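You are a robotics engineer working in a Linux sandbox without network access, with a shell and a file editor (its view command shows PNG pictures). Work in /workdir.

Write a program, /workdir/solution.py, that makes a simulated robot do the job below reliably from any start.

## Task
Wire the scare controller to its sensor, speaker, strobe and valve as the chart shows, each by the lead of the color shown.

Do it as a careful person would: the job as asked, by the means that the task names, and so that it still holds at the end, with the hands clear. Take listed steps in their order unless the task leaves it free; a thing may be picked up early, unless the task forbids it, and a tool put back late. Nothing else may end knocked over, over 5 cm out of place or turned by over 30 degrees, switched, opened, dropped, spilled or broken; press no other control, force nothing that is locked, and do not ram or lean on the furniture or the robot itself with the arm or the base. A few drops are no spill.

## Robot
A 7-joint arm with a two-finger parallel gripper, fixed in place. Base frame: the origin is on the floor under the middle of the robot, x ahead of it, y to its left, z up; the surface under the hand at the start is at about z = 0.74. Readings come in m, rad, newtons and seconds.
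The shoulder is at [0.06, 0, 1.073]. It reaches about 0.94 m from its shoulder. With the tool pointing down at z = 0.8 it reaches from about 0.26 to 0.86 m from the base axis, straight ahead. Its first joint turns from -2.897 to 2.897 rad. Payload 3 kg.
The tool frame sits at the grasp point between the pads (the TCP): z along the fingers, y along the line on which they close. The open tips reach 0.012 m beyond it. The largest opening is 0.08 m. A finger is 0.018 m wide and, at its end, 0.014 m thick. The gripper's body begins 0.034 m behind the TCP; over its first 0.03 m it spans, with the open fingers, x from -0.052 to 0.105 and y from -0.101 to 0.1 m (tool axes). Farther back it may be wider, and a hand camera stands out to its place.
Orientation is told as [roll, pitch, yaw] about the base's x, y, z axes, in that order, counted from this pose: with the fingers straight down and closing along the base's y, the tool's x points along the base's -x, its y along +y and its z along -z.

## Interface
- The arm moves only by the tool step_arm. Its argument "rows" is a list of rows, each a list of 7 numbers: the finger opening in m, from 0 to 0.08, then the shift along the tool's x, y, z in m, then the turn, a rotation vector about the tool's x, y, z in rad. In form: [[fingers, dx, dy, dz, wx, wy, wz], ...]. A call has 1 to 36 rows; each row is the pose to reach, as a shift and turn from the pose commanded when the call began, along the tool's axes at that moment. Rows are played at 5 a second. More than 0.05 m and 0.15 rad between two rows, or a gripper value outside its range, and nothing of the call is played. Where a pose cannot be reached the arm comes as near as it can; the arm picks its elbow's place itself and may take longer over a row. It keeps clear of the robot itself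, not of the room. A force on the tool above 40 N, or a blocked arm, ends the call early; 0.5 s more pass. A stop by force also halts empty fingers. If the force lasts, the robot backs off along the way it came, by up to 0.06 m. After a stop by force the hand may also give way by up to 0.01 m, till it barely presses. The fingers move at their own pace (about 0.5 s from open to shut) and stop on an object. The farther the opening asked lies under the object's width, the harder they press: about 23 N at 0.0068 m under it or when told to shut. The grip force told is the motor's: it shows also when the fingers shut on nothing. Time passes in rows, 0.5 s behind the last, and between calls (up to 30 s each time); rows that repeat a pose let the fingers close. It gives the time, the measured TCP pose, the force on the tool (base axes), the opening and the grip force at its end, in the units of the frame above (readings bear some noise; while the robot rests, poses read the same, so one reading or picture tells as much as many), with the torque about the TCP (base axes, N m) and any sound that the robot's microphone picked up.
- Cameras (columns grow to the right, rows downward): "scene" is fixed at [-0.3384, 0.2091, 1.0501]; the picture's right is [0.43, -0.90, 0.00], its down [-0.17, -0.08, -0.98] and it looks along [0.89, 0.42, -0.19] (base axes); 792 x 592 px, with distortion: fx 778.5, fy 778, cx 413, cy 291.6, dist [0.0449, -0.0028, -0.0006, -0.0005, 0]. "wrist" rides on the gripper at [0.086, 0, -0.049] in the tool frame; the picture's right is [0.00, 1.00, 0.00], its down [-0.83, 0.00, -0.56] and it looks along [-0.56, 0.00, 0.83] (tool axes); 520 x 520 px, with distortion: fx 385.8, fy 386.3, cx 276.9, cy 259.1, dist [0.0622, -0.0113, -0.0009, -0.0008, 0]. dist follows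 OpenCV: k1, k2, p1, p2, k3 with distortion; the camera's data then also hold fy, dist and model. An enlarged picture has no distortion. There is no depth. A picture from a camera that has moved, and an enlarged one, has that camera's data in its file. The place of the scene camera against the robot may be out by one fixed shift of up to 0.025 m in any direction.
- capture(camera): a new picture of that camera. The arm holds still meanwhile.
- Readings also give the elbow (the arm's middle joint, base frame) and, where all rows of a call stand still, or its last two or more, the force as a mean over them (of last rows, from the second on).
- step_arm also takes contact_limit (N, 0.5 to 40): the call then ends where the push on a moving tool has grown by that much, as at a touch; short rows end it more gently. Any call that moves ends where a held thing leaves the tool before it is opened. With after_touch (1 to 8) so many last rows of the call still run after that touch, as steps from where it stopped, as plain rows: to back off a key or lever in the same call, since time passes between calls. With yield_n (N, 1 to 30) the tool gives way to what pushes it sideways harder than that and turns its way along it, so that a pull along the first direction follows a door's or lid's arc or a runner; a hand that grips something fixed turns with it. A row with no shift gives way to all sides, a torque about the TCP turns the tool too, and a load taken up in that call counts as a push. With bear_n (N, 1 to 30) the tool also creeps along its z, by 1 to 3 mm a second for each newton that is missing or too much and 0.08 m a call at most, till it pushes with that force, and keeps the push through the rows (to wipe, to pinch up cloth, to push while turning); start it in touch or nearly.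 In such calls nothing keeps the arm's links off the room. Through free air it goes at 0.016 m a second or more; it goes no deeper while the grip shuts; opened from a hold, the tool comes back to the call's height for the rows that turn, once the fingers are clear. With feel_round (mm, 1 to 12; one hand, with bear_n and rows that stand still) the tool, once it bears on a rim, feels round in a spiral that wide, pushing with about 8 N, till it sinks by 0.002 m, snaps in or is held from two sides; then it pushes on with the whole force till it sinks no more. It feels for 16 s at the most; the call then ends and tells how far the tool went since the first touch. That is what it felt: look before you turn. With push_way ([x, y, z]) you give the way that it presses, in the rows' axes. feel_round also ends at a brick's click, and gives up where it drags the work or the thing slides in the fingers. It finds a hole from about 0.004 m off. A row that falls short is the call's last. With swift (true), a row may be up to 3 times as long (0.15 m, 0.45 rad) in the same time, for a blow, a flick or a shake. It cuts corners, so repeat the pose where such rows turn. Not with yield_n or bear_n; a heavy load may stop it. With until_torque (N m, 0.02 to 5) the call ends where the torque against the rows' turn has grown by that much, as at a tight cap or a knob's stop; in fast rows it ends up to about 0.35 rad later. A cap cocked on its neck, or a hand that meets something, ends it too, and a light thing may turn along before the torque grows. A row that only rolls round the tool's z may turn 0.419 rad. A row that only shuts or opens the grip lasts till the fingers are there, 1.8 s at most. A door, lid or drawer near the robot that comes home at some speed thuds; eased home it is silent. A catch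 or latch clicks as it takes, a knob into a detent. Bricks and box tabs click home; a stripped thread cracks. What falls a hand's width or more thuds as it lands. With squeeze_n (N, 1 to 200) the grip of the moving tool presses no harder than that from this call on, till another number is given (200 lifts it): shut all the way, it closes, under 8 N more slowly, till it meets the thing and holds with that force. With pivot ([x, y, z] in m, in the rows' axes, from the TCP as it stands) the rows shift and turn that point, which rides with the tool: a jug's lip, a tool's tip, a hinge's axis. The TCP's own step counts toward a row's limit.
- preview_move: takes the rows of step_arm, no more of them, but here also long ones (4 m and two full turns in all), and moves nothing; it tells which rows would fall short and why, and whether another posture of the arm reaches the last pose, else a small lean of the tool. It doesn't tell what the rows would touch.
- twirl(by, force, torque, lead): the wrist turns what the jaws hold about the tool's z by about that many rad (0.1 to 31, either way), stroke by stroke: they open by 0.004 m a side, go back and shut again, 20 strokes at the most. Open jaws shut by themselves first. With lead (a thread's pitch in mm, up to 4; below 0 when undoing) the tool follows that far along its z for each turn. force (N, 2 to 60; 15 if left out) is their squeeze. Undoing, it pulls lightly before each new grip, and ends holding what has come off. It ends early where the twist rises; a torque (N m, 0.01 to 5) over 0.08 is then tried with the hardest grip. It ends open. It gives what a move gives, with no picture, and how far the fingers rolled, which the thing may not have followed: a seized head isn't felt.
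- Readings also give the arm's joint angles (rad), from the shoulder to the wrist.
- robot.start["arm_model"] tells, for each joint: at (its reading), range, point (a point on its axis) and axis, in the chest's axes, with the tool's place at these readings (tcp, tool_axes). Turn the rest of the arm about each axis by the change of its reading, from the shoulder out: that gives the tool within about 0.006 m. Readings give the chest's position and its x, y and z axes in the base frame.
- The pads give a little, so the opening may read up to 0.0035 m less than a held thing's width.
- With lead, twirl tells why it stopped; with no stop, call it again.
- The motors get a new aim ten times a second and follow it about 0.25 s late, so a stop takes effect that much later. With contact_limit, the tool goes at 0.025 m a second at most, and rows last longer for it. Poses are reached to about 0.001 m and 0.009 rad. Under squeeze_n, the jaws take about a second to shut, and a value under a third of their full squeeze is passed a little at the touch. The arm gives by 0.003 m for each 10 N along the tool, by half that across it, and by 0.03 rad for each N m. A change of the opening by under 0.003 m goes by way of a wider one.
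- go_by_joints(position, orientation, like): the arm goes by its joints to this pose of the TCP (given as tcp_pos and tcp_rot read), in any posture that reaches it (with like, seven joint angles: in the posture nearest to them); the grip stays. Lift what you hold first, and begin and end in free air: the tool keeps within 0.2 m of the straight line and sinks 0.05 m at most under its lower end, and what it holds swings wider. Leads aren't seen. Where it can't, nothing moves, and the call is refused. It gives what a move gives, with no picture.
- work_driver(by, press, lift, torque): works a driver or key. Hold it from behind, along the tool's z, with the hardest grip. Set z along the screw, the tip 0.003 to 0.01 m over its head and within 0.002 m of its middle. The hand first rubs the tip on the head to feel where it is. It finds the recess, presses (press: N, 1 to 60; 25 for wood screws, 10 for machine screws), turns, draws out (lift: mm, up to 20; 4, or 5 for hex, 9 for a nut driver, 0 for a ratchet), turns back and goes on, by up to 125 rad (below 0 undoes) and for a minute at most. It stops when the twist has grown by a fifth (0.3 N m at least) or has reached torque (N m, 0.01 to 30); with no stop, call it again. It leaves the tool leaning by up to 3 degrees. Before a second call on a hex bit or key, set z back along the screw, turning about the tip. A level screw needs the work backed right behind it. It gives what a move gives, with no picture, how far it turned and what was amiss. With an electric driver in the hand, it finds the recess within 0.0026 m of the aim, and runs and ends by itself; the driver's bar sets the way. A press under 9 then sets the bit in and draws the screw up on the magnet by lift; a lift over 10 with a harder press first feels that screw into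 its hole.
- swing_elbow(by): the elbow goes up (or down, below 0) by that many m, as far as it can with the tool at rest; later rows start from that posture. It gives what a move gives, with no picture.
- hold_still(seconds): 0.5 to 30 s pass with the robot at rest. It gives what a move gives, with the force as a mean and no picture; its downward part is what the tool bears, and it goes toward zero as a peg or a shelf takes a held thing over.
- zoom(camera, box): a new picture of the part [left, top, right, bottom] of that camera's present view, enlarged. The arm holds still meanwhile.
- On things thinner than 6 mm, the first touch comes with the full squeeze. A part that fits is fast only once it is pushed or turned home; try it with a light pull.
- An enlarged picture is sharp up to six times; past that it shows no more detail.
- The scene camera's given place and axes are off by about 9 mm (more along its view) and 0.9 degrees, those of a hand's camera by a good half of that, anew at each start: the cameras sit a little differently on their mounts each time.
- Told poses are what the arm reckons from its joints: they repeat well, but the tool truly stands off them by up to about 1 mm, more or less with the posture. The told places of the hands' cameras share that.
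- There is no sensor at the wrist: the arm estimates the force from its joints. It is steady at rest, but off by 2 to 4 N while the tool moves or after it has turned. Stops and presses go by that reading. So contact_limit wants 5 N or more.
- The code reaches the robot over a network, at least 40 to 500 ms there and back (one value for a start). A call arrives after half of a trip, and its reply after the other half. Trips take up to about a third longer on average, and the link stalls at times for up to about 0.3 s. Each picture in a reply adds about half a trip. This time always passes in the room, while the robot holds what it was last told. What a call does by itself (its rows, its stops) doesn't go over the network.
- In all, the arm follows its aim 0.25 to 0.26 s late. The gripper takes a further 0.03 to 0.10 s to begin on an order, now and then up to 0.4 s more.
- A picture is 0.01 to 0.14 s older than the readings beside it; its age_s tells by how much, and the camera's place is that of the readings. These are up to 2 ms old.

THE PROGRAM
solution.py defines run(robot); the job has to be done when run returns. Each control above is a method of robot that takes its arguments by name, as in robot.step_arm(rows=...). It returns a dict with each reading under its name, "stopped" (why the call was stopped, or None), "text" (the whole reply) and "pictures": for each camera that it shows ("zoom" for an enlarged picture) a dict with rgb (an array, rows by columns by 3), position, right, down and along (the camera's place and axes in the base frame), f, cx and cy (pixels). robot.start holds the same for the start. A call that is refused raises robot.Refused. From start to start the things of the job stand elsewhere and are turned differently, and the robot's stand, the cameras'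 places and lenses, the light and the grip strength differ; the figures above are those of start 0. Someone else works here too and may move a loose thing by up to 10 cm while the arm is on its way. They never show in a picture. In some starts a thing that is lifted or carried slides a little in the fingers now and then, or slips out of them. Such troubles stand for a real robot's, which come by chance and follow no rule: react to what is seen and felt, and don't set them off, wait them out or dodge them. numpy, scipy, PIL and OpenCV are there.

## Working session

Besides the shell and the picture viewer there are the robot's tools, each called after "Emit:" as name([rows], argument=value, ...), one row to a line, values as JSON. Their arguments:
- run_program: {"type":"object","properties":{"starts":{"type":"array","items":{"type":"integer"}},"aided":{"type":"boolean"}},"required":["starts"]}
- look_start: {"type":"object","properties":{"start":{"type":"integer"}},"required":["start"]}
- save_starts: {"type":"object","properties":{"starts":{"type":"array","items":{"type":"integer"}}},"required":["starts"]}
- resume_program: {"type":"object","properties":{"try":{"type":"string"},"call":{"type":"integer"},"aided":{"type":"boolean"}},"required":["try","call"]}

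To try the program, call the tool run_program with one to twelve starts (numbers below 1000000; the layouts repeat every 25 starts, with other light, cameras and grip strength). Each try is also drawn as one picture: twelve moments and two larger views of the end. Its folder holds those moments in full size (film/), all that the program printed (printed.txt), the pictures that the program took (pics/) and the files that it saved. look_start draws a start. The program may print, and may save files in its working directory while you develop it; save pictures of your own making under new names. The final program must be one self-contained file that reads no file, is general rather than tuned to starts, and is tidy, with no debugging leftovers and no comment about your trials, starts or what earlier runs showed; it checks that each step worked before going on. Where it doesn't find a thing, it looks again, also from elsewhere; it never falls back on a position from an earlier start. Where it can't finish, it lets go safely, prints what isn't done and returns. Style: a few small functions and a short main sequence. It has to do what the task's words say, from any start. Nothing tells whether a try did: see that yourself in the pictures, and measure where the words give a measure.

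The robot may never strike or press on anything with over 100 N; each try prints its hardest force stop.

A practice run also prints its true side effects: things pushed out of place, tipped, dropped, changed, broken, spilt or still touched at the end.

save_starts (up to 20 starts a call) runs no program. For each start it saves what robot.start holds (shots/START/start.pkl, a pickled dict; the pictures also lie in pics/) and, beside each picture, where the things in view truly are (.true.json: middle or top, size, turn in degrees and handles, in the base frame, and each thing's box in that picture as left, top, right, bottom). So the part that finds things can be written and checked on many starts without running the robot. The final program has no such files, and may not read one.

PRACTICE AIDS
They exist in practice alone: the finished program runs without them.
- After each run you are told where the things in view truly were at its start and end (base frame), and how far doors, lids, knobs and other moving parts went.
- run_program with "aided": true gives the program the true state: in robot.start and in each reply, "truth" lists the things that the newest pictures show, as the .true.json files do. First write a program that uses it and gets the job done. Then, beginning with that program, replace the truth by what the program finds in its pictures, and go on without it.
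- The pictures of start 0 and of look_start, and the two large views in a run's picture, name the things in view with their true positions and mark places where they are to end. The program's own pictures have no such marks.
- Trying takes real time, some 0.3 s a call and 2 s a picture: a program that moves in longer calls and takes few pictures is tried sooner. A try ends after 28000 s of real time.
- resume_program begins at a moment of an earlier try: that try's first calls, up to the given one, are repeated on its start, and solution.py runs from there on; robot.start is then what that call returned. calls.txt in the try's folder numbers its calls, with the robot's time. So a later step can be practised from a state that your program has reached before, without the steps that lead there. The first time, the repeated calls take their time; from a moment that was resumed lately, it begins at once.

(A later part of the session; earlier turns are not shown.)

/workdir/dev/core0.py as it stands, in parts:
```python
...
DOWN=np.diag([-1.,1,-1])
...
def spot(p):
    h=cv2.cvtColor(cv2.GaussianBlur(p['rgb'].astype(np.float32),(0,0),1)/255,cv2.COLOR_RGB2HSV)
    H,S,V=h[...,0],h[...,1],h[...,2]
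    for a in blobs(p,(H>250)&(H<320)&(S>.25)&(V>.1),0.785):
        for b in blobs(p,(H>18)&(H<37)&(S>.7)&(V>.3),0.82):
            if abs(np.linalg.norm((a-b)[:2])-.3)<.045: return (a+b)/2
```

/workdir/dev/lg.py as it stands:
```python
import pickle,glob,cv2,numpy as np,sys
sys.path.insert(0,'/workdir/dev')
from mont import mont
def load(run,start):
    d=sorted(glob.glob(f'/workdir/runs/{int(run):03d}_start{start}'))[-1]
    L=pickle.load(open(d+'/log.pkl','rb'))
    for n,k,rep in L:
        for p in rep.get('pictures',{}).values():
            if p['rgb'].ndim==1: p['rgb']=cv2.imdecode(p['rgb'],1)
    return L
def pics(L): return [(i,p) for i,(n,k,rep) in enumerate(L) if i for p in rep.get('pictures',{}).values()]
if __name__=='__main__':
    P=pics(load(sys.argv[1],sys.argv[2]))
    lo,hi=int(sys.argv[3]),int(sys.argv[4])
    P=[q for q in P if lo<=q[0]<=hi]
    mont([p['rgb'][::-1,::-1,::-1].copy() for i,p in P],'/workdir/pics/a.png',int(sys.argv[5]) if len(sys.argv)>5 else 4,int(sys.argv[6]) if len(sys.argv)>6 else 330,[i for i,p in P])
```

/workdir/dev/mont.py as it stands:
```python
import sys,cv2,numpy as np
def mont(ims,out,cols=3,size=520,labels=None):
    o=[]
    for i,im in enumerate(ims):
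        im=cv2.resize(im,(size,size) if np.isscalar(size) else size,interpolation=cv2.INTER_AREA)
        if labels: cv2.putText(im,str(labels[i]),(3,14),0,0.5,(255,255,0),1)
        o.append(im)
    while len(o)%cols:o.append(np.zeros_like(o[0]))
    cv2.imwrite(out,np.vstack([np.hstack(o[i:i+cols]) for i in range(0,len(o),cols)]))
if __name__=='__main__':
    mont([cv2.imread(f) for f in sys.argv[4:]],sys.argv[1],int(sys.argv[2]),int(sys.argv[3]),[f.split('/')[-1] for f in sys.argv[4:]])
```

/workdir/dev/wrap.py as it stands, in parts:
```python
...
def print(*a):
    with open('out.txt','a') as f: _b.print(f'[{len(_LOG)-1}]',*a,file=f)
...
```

View /workdir/pics/a.png

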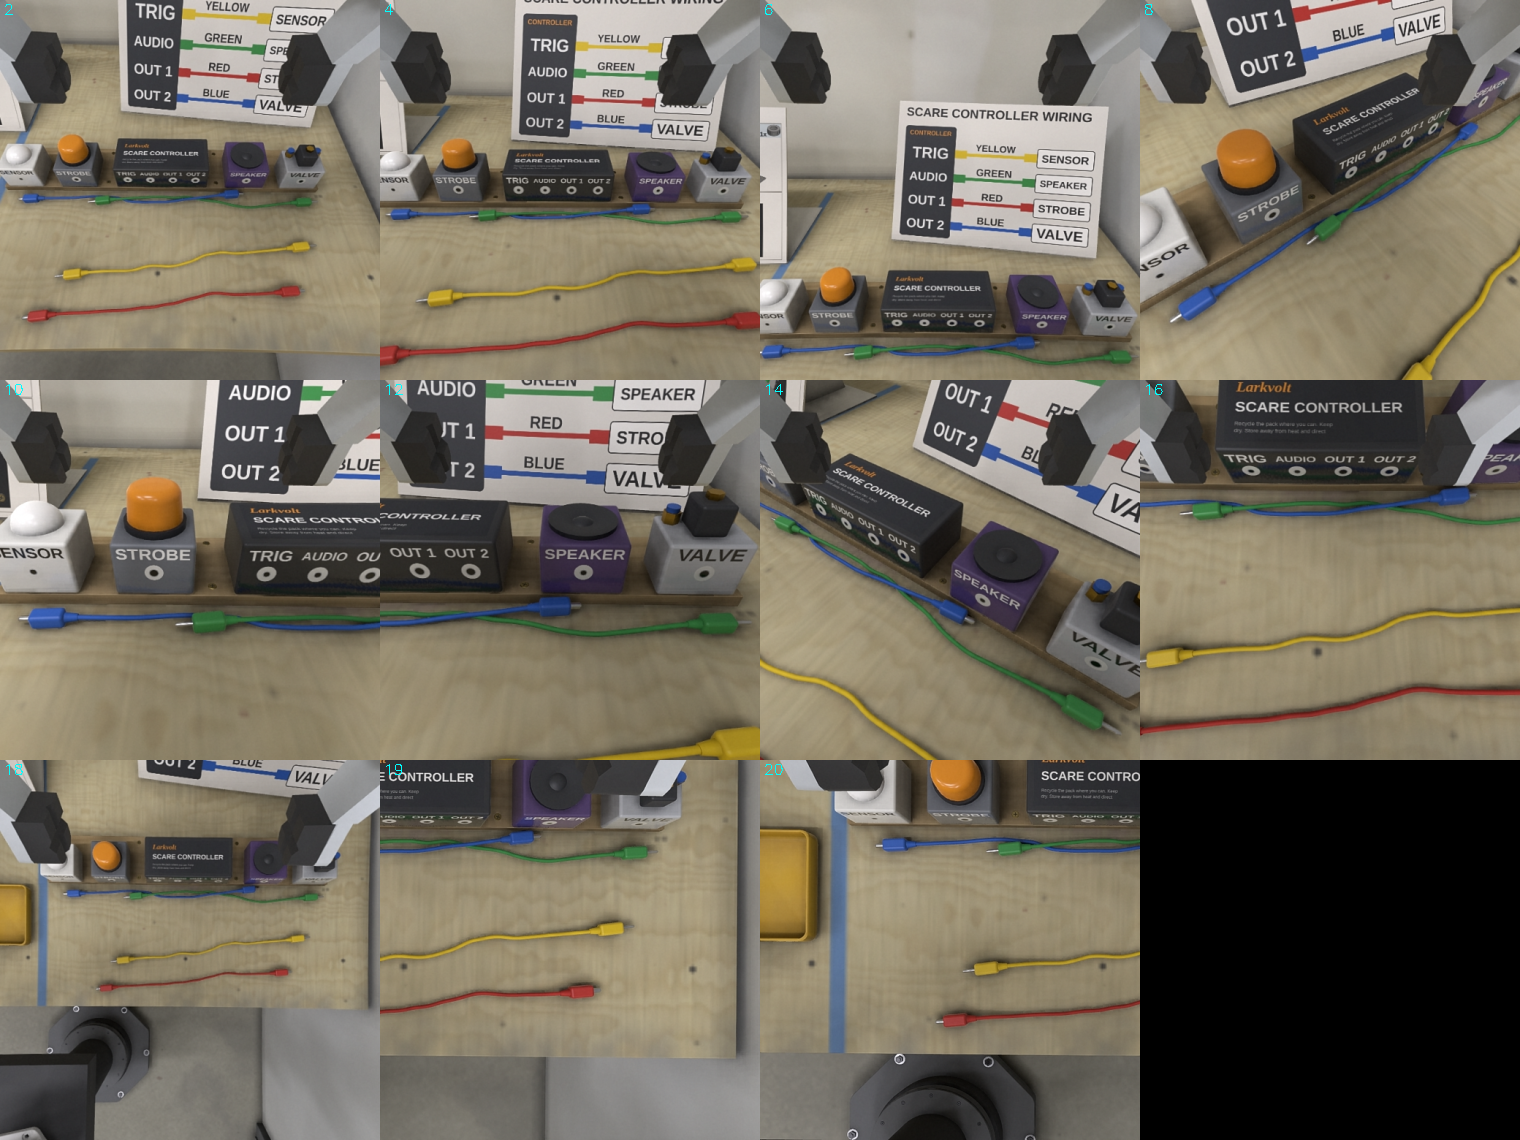

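```bash
cd /workdir; cat > dev/ba1.py <<'E'
import sys; sys.path.insert(0,'dev')
from lg import *
from core0 import *
from scipy.optimize import least_squares
X=np.array([-.24,-.15,-.06,-.02,.02,.06,.15,.24])
def T(v):
    m=np.eye(4); m[:3,:3]=Rot.from_rotvec(v[3:]).as_matrix(); m[:3,3]=v[:3]; return m
def told(p):
    m=np.eye(4); m[:3]=np.array([p['right'],p['down'],p['along'],p['position']]).T; return m
def proj(p,C,P):
    q=(P-C[:3,3])@C[:3,:3]; x=q[...,0]/q[...,2]; y=q[...,1]/q[...,2]
    k1,k2,p1,p2,k3=p.get('dist',np.zeros(5)); r=np.minimum(x*x+y*y,1.5); s=1+r*(k1+r*(k2+r*k3))
    return np.stack([p['f']*(x*s+2*p1*x*y+p2*(r+2*x*x))+p['cx'],p.get('fy',p['f'])*(y*s+p1*(r+2*y*y)+2*p2*x*y)+p['cy']],-1)
def face(p,C,xs,zs):
    P=np.stack(np.broadcast_arrays(xs[None],0,zs[:,None]),-1)
    return cv2.remap(p['rgb'],proj(p,C,P).astype(np.float32),None,cv2.INTER_CUBIC)
def tmpl(res,ring):
    n=int((.0095 if ring else .005)/res); r=np.hypot(*np.mgrid[-n:n+1,-n:n+1])*res
    return cv2.GaussianBlur(((r>.003)&(r<.0075)).astype(np.float32),(0,0),1)
def find(p,C,win,ring):
    res=.0004;out={}
    for j,x in enumerate(X):
        if ring and j in (0,7): continue
        uv=proj(p,C,np.array([x,0,.036]))
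        if uv.min()<15 or uv.max()>505: continue
        t=tmpl(res,ring); n=int(win/res)+len(t)//2; g=np.arange(-n,n+1)*res
        s=cv2.matchTemplate(face(p,C,x+g,.036+g).mean(2).astype(np.float32),t,cv2.TM_CCOEFF_NORMED)
        _,m,_,(u,v)=cv2.minMaxLoc(s[1:-1,1:-1]); u+=1;v+=1
        f=lambda a,b,c:(a-c)/(2*(a-2*b+c))
        if m>.75: out[j]=(proj(p,C,np.array([x+(u+f(*s[v,u-1:u+2])-len(s)//2)*res,0,.036+(v+f(*s[v-1:v+2,u])-len(s)//2)*res])),m)
    return out
def calib(L,verbose=False):
    P=[p for i,p in pics(L)][:8]
    c=spot(P[0]); x=np.r_[c[0],c[1]-.02,.74,0,np.zeros(6)]
    cam=lambda p,x:np.linalg.inv(T(np.r_[x[:3],0,0,x[3]]))@told(p)@T(x[4:10])
    O=[]
    def res(x,prior=True):
        r=np.concatenate([(proj(p,cam(p,x),np.array([X[j],0,.036]))-uv) for p,j,uv in O])
        return np.r_[r,x[4:7]/.005*.3,x[7:10]/.01*.3,(x[2]-.74)/.01*.3] if prior else r
    ns=[]
    for k,p in enumerate(P):
        o=find(p,cam(p,x),.02 if k<1 else .012,True); O+=[(p,j,uv) for j,(uv,m) in o.items()]; ns.append(len(o))
        s=least_squares(res,x,loss='soft_l1',f_scale=.5,x_scale=.01); x=s.x
    if verbose:
        print(ns,np.round(x[:4],4),np.round(x[4:]*1000,1),'rms %.2f'%res(x,0).std(),end=' ')
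        for j in (0,7):
            print([np.round(o[j][0]-proj(p,cam(p,x),np.array([X[j],0,.036])),1) for p in P[4:6] for o in [find(p,cam(p,x),.005,False)] if j in o],end='')
        print()
    return x,np.sqrt(np.diag(np.linalg.inv(s.jac.T@s.jac)))*300
if __name__=='__main__':
  for st in range(1,13):
    L=load(9,st); x,sd=calib(L,True)
    print('    ',*[f"{t['name'][0]}{t['centre'][0]-x[0]:.3f},{t['centre'][1]-x[1]:.3f}" for t in L[-3][2]['truth'] if 'plug' in t['name'] or 'tray' in t['name']])
  print(sd)
E
python3 dev/ba1.py
```

```text
[6, 6, 6, 5, 3, 3, 5, 4] [0.3163 0.5915 0.7408 0.0039] [ 0.7 -1.5 -1.  -2.   2.1 12.9] rms 0.53 [][]
     y-0.314,-0.188 y0.051,-0.159 g-0.052,-0.017 g0.314,-0.019 r-0.077,-0.208 r0.278,-0.136 b-0.213,-0.067 b0.145,-0.122
[5, 6, 6, 6, 3, 3, 5, 5] [3.628e-01 6.400e-01 7.398e-01 2.000e-04] [-3.4  1.3  2.3 -8.4  0.5  5.1] rms 0.17 [array([ 9.7, -0.5])][array([-9.2, -0.3])]
     y-0.272,-0.190 y0.092,-0.177 g-0.173,-0.063 g0.167,-0.181 r-0.092,-0.148 r0.267,-0.127 b-0.263,-0.054 b0.096,-0.014
[6, 6, 6, 6, 3, 3, 6, 5] [ 3.656e-01  5.898e-01  7.394e-01 -6.000e-04] [-1.9  0.8 -8.9  3.5 -2.1 -6.3] rms 0.22 [array([10.,  0.])][array([-10.3,  -0.7])]
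     y-0.134,-0.158 y0.229,-0.110 g-0.109,-0.025 g0.255,-0.025 r-0.165,-0.216 r0.194,-0.180 b-0.234,-0.022 b0.126,-0.010
[6, 6, 6, 5, 3, 3, 5, 4] [0.2662 0.6887 0.7384 0.    ] [ 2.4  0.8 -0.7  2.3 -6.3 -3.1] rms 0.21 [array([ 9.8, -0.4])][array([-8.2, -0.9])]
     y-0.162,-0.146 y0.203,-0.156 g-0.151,-0.034 g0.214,-0.013 r-0.037,-0.140 r0.322,-0.185 b-0.234,-0.081 b0.127,-0.101
[6, 6, 6, 6, 3, 3, 5, 5] [ 0.2156  0.6417  0.7421 -0.0008] [-1.5 -3.   0.4 -9.9 -1.5  1.5] rms 0.23 [][]
     y-0.135,-0.162 y0.231,-0.174 g-0.099,-0.018 g0.267,-0.020 r-0.196,-0.082 r0.158,-0.155 b-0.086,-0.099 b0.274,-0.125
[6, 6, 6, 6, 3, 3, 5, 5] [ 3.158e-01  6.404e-01  7.405e-01 -7.000e-04] [-4.1 -2.4 -5.9  0.7 -1.7 -9.1] rms 0.28 [array([ 9.7, -0.5])][]
     y-0.272,-0.040 y0.092,-0.023 g-0.087,-0.111 g0.275,-0.075 r-0.086,-0.228 r0.272,-0.177 b-0.217,-0.096 b0.143,-0.125
[6, 6, 6, 6, 3, 3, 6, 4] [ 0.2657  0.6898  0.7395 -0.0029] [ 3.5  0.5 -2.6 -6.1 11.3  6.8] rms 0.23 [array([ 8.7, -0.3])][array([-9.9, -0.4])]
     y-0.125,-0.138 y0.241,-0.149 g-0.132,-0.097 g0.228,-0.115 r-0.241,-0.203 r0.120,-0.198 b-0.200,-0.055 b0.141,-0.136
[6, 6, 6, 5, 4, 3, 5, 4] [2.650e-01 5.922e-01 7.414e-01 1.000e-04] [ 2.   7.4 -5.7  4.   1.3  4.9] rms 0.26 [][]
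     y-0.236,-0.194 y0.128,-0.167 g-0.166,-0.045 g0.199,-0.071 r-0.050,-0.217 r0.311,-0.212 b-0.079,-0.146 b0.282,-0.128
[6, 6, 6, 6, 3, 3, 5, 5] [0.2143 0.6907 0.7398 0.0011] [-6.1 -5.7 -6.7 10.7  1.3  8.1] rms 0.12 [array([10.6, -0.5])][array([-10.5,  -0.3])]
     y-0.131,-0.174 y0.226,-0.136 g-0.216,-0.062 g0.150,-0.049 r-0.246,-0.166 r0.116,-0.158 b-0.113,-0.098 b0.238,-0.177
[6, 6, 6, 6, 3, 3, 5, 4] [2.649e-01 6.904e-01 7.402e-01 2.000e-04] [ 3.4 -1.5  3.  -2.4  7.6  4.4] rms 0.16 [array([11.5, -0.4])][array([-10.8,  -0.5])]
     y-0.304,-0.166 y0.061,-0.193 g-0.184,-0.035 g0.178,-0.082 r-0.176,-0.192 r0.185,-0.176 b-0.252,-0.092 b0.100,-0.011
[6, 6, 6, 6, 3, 3, 5, 4] [ 3.641e-01  6.902e-01  7.391e-01 -2.000e-04] [ 2.4 -0.5  5.7  2.3 -0.   3. ] rms 0.22 [array([10.8, -0.5])][array([-12.1,  -0.6])]
     y-0.128,-0.166 y0.235,-0.119 g-0.274,-0.101 g0.085,-0.029 r-0.164,-0.201 r0.194,-0.153 b-0.293,-0.005 b0.049,-0.116
[6, 6, 6, 6, 3, 3, 6, 4] [0.2143 0.5899 0.7398 0.0017] [-0.5  0.6 -3.3  0.8  5.  -2.3] rms 0.18 [array([11. , -0.2])][array([-9.3, -0.6])]
     y-0.256,-0.182 y0.109,-0.158 g-0.087,-0.074 g0.278,-0.105 r-0.184,-0.196 r0.177,-0.213 b-0.160,-0.123 b0.201,-0.111
[0.16865102 0.13042797 0.29981549 0.69717474 0.25077825 0.29169778
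 0.156307   0.39808913 0.50891372 0.48848554]
```

```bash
cd /workdir
cat > dev/fing.py <<'E'
import sys; sys.path.insert(0,'dev')
from ba1 import *
ims=[];A=[]
for st in range(1,13):
    L=load(9,st); x,sd=calib(L)
    Ms=[]
    for n,k,rep in L:
        if 'wrist' in rep['pictures']:
            H=np.eye(4);H[:3,:3]=Rot.from_euler('xyz',rep['tcp_rot']).as_matrix()@DOWN;H[:3,3]=rep['tcp_pos']
            Ms.append(np.linalg.inv(H)@told(rep['pictures']['wrist']))
    M=np.mean(Ms,0)
    p=L[0][2]['pictures']['wrist']; C=M@T(x[4:]); res=.0002; g=np.arange(-45,46)*res
    o=[]
    for sg in (-1,1):
        P=np.stack(np.broadcast_arrays(.009,sg*(.048+g[None]),.012+g[:,None]),-1)
        im=cv2.remap(p['rgb'],proj(p,C,P).astype(np.float32),None,cv2.INTER_CUBIC); ims.append(im[...,::-1].copy())
        t=np.ones((30,30),np.float32); t[:15,:15]=0
        s=cv2.matchTemplate(np.log(im.max(2)+10.).astype(np.float32),t,cv2.TM_CCOEFF_NORMED); _,m,_,(u,v)=cv2.minMaxLoc(s)
        o+=[48+(u+14.5-45)*.2,12+(v+14.5-45)*.2,m]
    print(st,np.round(o,2),np.round(M[:3,3]*1e3,2),np.round(M[:3,2],4),np.round(np.std(Ms,0)[:3,3]*1e3,2));A.append(o)
print(np.mean(A,0),np.median(A,0))
mont(ims,'pics/a.png',8,150)
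E
python3 dev/fing.py
```

```text
Traceback (most recent call last):
  File "/workdir/dev/fing.py", line 9, in <module>
    H=np.eye(4);H[:3,:3]=Rot.from_euler('xyz',rep['tcp_rot']).as_matrix()@DOWN;H[:3,3]=rep['tcp_pos']
                                              ~~~^^^^^^^^^^^
KeyError: 'tcp_rot'
```

View /workdir/pics/a.png

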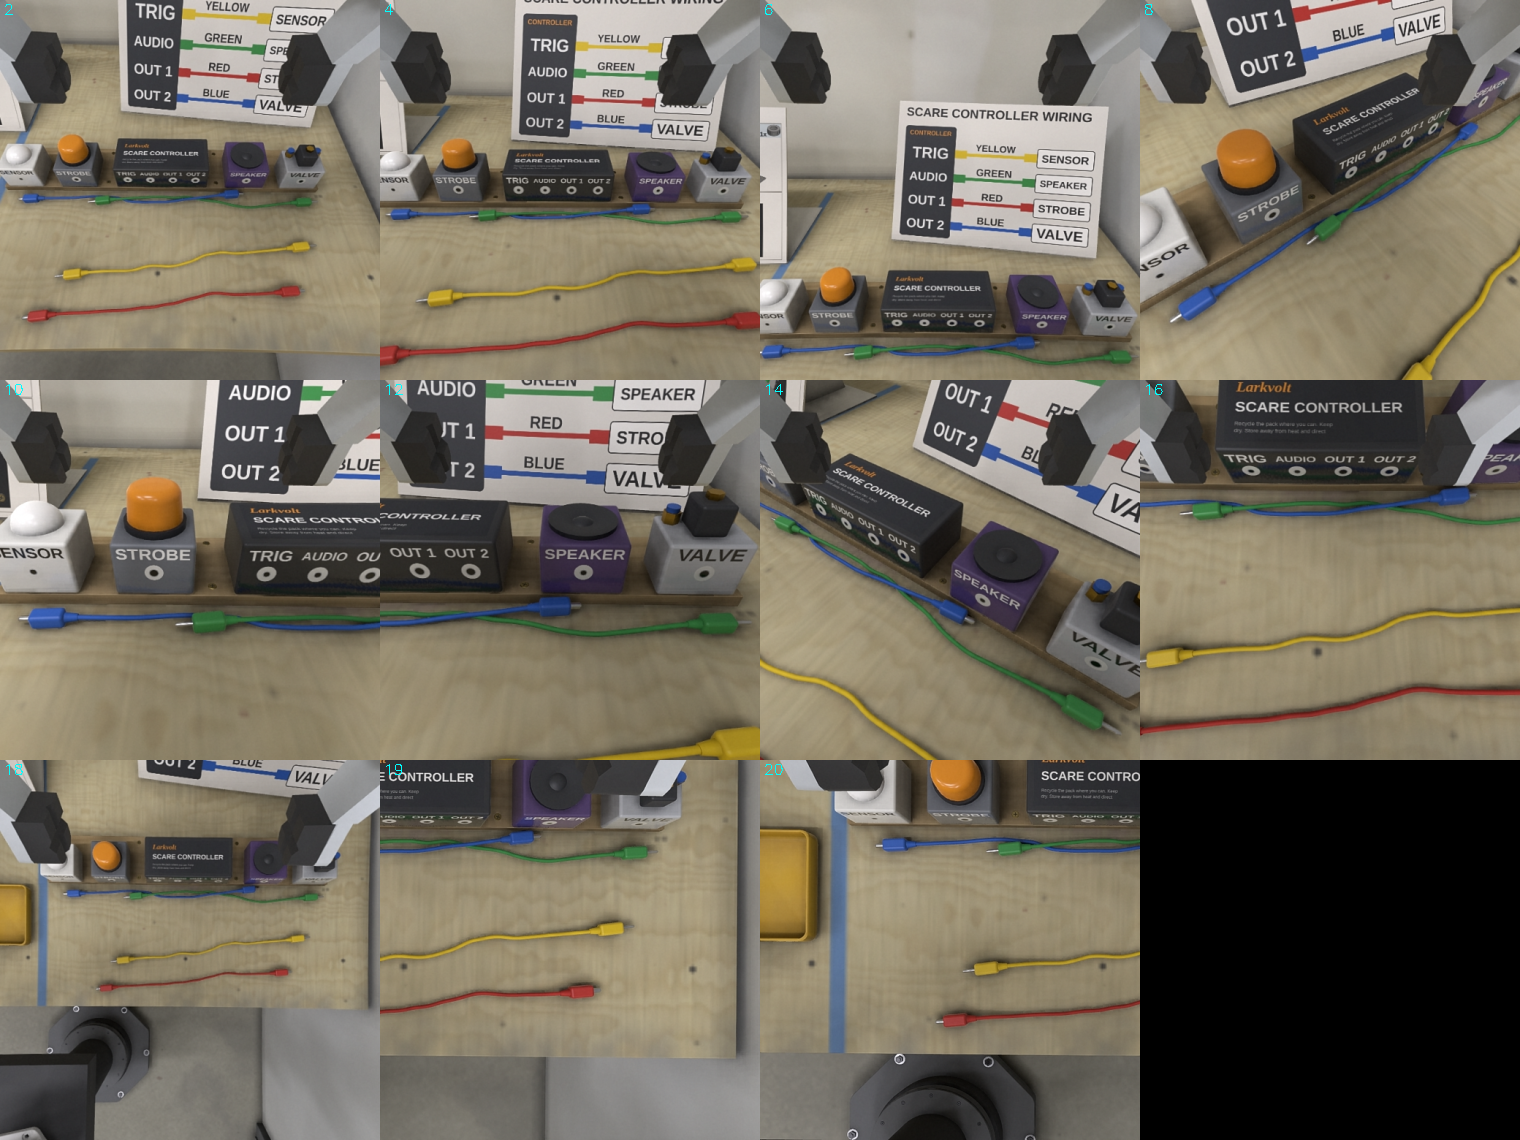

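```bash
cd /workdir; rm pics/a.png; python3 - <<'E'
s=open('dev/fing.py').read()
s=s.replace("""        if 'wrist' in rep['pictures']:
            H=""","""        if 'tcp_rot' in rep:
            H=""").replace("            Ms.append","        if 'wrist' in rep['pictures']: Ms.append")
open('dev/fing.py','w').write(s)
E
python3 dev/fing.py
```

```text
1 [52.3  11.3   0.96 47.1  10.3   0.94] [ 86.    -0.46 -48.86] [-5.623e-01 -4.000e-04  8.269e-01] [0.23 0.29 0.11]
2 [48.1   9.7   0.97 42.9   9.5   0.54] [ 86.05   0.56 -48.85] [-0.5625 -0.0012  0.8268] [0.35 0.28 0.22]
3 [50.1  10.7   0.97 49.1  10.3   0.92] [ 86.41   0.17 -48.82] [-5.612e-01  8.000e-04  8.277e-01] [0.22 0.44 0.31]
4 [50.1  10.3   0.97 48.5  10.1   0.95] [ 86.2   -0.26 -48.88] [-5.627e-01  1.000e-04  8.267e-01] [0.28 0.33 0.13]
5 [48.5   7.9   0.97 48.7   6.7   0.64] [ 85.46   0.34 -48.7 ] [-5.618e-01  7.000e-04  8.272e-01] [0.23 0.24 0.22]
6 [49.3   9.7   0.97 49.1   9.7   0.96] [ 86.02  -0.53 -48.82] [-5.628e-01 -4.000e-04  8.266e-01] [0.43 0.26 0.22]
7 [48.1   9.1   0.98 49.7   8.9   0.97] [ 85.69   0.11 -48.83] [-5.625e-01  2.000e-04  8.268e-01] [0.26 0.23 0.31]
8 [48.5   7.9   0.98 48.1   6.5   0.62] [ 85.62   0.37 -48.79] [-5.626e-01 -7.000e-04  8.267e-01] [0.29 0.27 0.17]
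9 [48.7   9.3   0.98 49.3   9.5   0.96] [ 85.64   0.11 -48.76] [-5.632e-01  4.000e-04  8.263e-01] [0.33 0.23 0.25]
10 [49.1   8.7   0.84 48.9   9.3   0.79] [ 85.63  -0.37 -48.8 ] [-5.615e-01  4.000e-04  8.275e-01] [0.17 0.3  0.23]
11 [47.5  10.1   0.73 49.5  16.5   0.85] [ 85.62   0.15 -48.71] [-5.621e-01  4.000e-04  8.271e-01] [0.18 0.3  0.27]
12 [49.3   9.3   0.97 48.9   9.3   0.96] [ 85.95   0.31 -48.95] [-5.618e-01 -3.000e-04  8.273e-01] [0.2  0.3  0.27]
[49.13333333  9.5         0.93997588 48.31666667  9.71666667  0.84157976] [48.9         9.5         0.97189757 48.9         9.5         0.9285163 ]
```

View /workdir/pics/a.png

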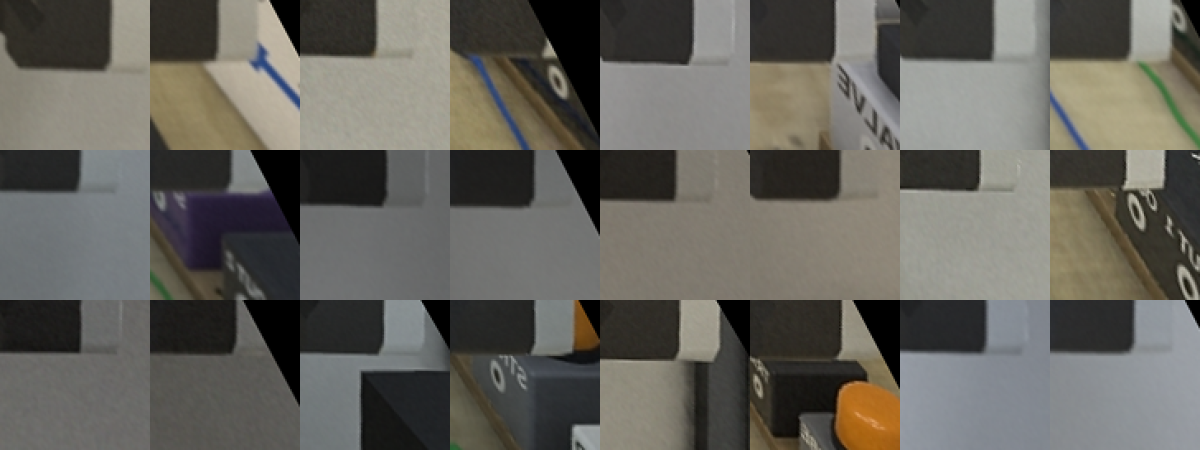

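```bash
cd /workdir; sed -i 's/X=np.array(\[-.24,\(.*\),.24\])/X=np.array([-.235,\1,.235])/' dev/ba1.py; cat > dev/col.py <<'E'
import sys; sys.path.insert(0,'dev')
from ba1 import *
def hsv(c): 
    h=cv2.cvtColor(np.float32(c)[None,None]/255,cv2.COLOR_RGB2HSV)[0,0]; return '%3d,%2d,%2d'%(h[0],h[1]*100,h[2]*100)
ims=[]
for st in range(1,13):
    L=load(9,st); x,sd=calib(L); P=[p for i,p in pics(L)]
    F=np.linalg.inv(T(np.r_[x[:3],0,0,x[3]])); cam=lambda p:F@told(p)@T(x[4:])
    def col(ps,q,r=2):
        for p in ps:
            u,v=proj(p,cam(p),np.array(q)).round().astype(int)
            if 5<u<515 and 5<v<515: return np.median(p['rgb'][v-r:v+r+1,u-r:u+r+1].reshape(-1,3),0)
        return np.ones(3)
    w=col(P[4:5],[-.22,0,.028],4); g=w.mean()/w
    o={t['name'][0]:col(P[-2:],(F@np.r_[t['centre'],1])[:3]) for t in L[-3][2]['truth'] if 'plug' in t['name']}
    o['T']=col(P[-2:],[.1,-.08,0],30); o['tape']=col(P[-2:],[-.3,-.22,0]); o['tray']=col(P[-3:],[-.35,-.07,0]); o['plank']=col(P[4:5],[-.1,0,.008])
    print(st,np.round(g,2),*[k+hsv(c*g) for k,c in o.items()])
    gx,gy=np.meshgrid(np.arange(-.4,.4,.001),np.arange(.03,-.29,-.001)); G=np.stack([gx,gy,gx*0+.005],-1)
    ims.append(np.maximum(*[cv2.remap(p['rgb'],proj(p,cam(p),G).astype(np.float32),None,1) for p in P[-2:]])[...,::-1].copy())
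mont(ims,'pics/a.png',3,(560,224),list(range(1,13)))
E
python3 dev/col.py
```

```text
1 [0.94 0.97 1.1 ] y 49,75,68 g126,51,45 r  2,69,57 b224,63,60 T 44,21,55 tape216,43,49 tray 42,66,62 plank 37,41,29
2 [0.94 0.97 1.1 ] y 49,78,68 g129,54,45 r  2,70,58 b222,71,51 T 47,21,53 tape215,42,67 tray 43,63,77 plank 39,40,27
3 [0.99 1.01 1.  ] y 49,79,76 g127,53,48 r  2,68,64 b221,71,55 T 44,25,61 tape213,39,55 tray 42,66,73 plank 37,41,27
4 [0.98 0.98 1.04] y 49,77,69 g130,55,41 r  1,69,60 b221,69,54 T 43,21,50 tape216,43,57 tray240, 6, 0 plank 35,38,27
5 [1.   0.99 1.02] y 50,77,58 g130,53,36 r  1,68,47 b221,73,49 T 48,18,45 tape216,44,51 tray 43,65,66 plank 38,37,15
6 [0.98 0.99 1.03] y 49,80,54 g131,55,37 r  1,69,48 b222,72,49 T 46,20,43 tape217,43,47 tray 42,64,55 plank 36,38,30
7 [0.91 0.98 1.13] y 50,79,60 g131,55,38 r  1,67,49 b222,72,50 T 45,20,44 tape217,43,53 tray221,19, 0 plank 35,38,28
8 [0.96 0.98 1.07] y 50,77,71 g130,53,46 r  1,68,58 b221,70,60 T 46,22,54 tape216,42,66 tray 43,65,62 plank 39,36,31
9 [0.95 0.99 1.06] y 50,79,55 g134,55,33 r  0,64,44 b221,72,48 T 50,18,40 tape215,45,47 tray216,10, 0 plank 39,42,22
10 [1.01 0.98 1.01] y 48,77,53 g131,55,34 r  1,68,47 b221,74,41 T 47,20,40 tape215,42,49 tray300, 2, 0 plank 39,38,27
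11 [0.93 0.97 1.12] y 49,81,54 g130,54,30 r  2,71,44 b222,71,42 T 44,20,40 tape225,16, 0 tray225,16, 0 plank 35,40,25
12 [1.01 1.   0.99] y 50,76,67 g131,55,44 r  0,66,53 b222,72,58 T 45,20,50 tape215,42,68 tray 43,61,73 plank 36,37,34
```

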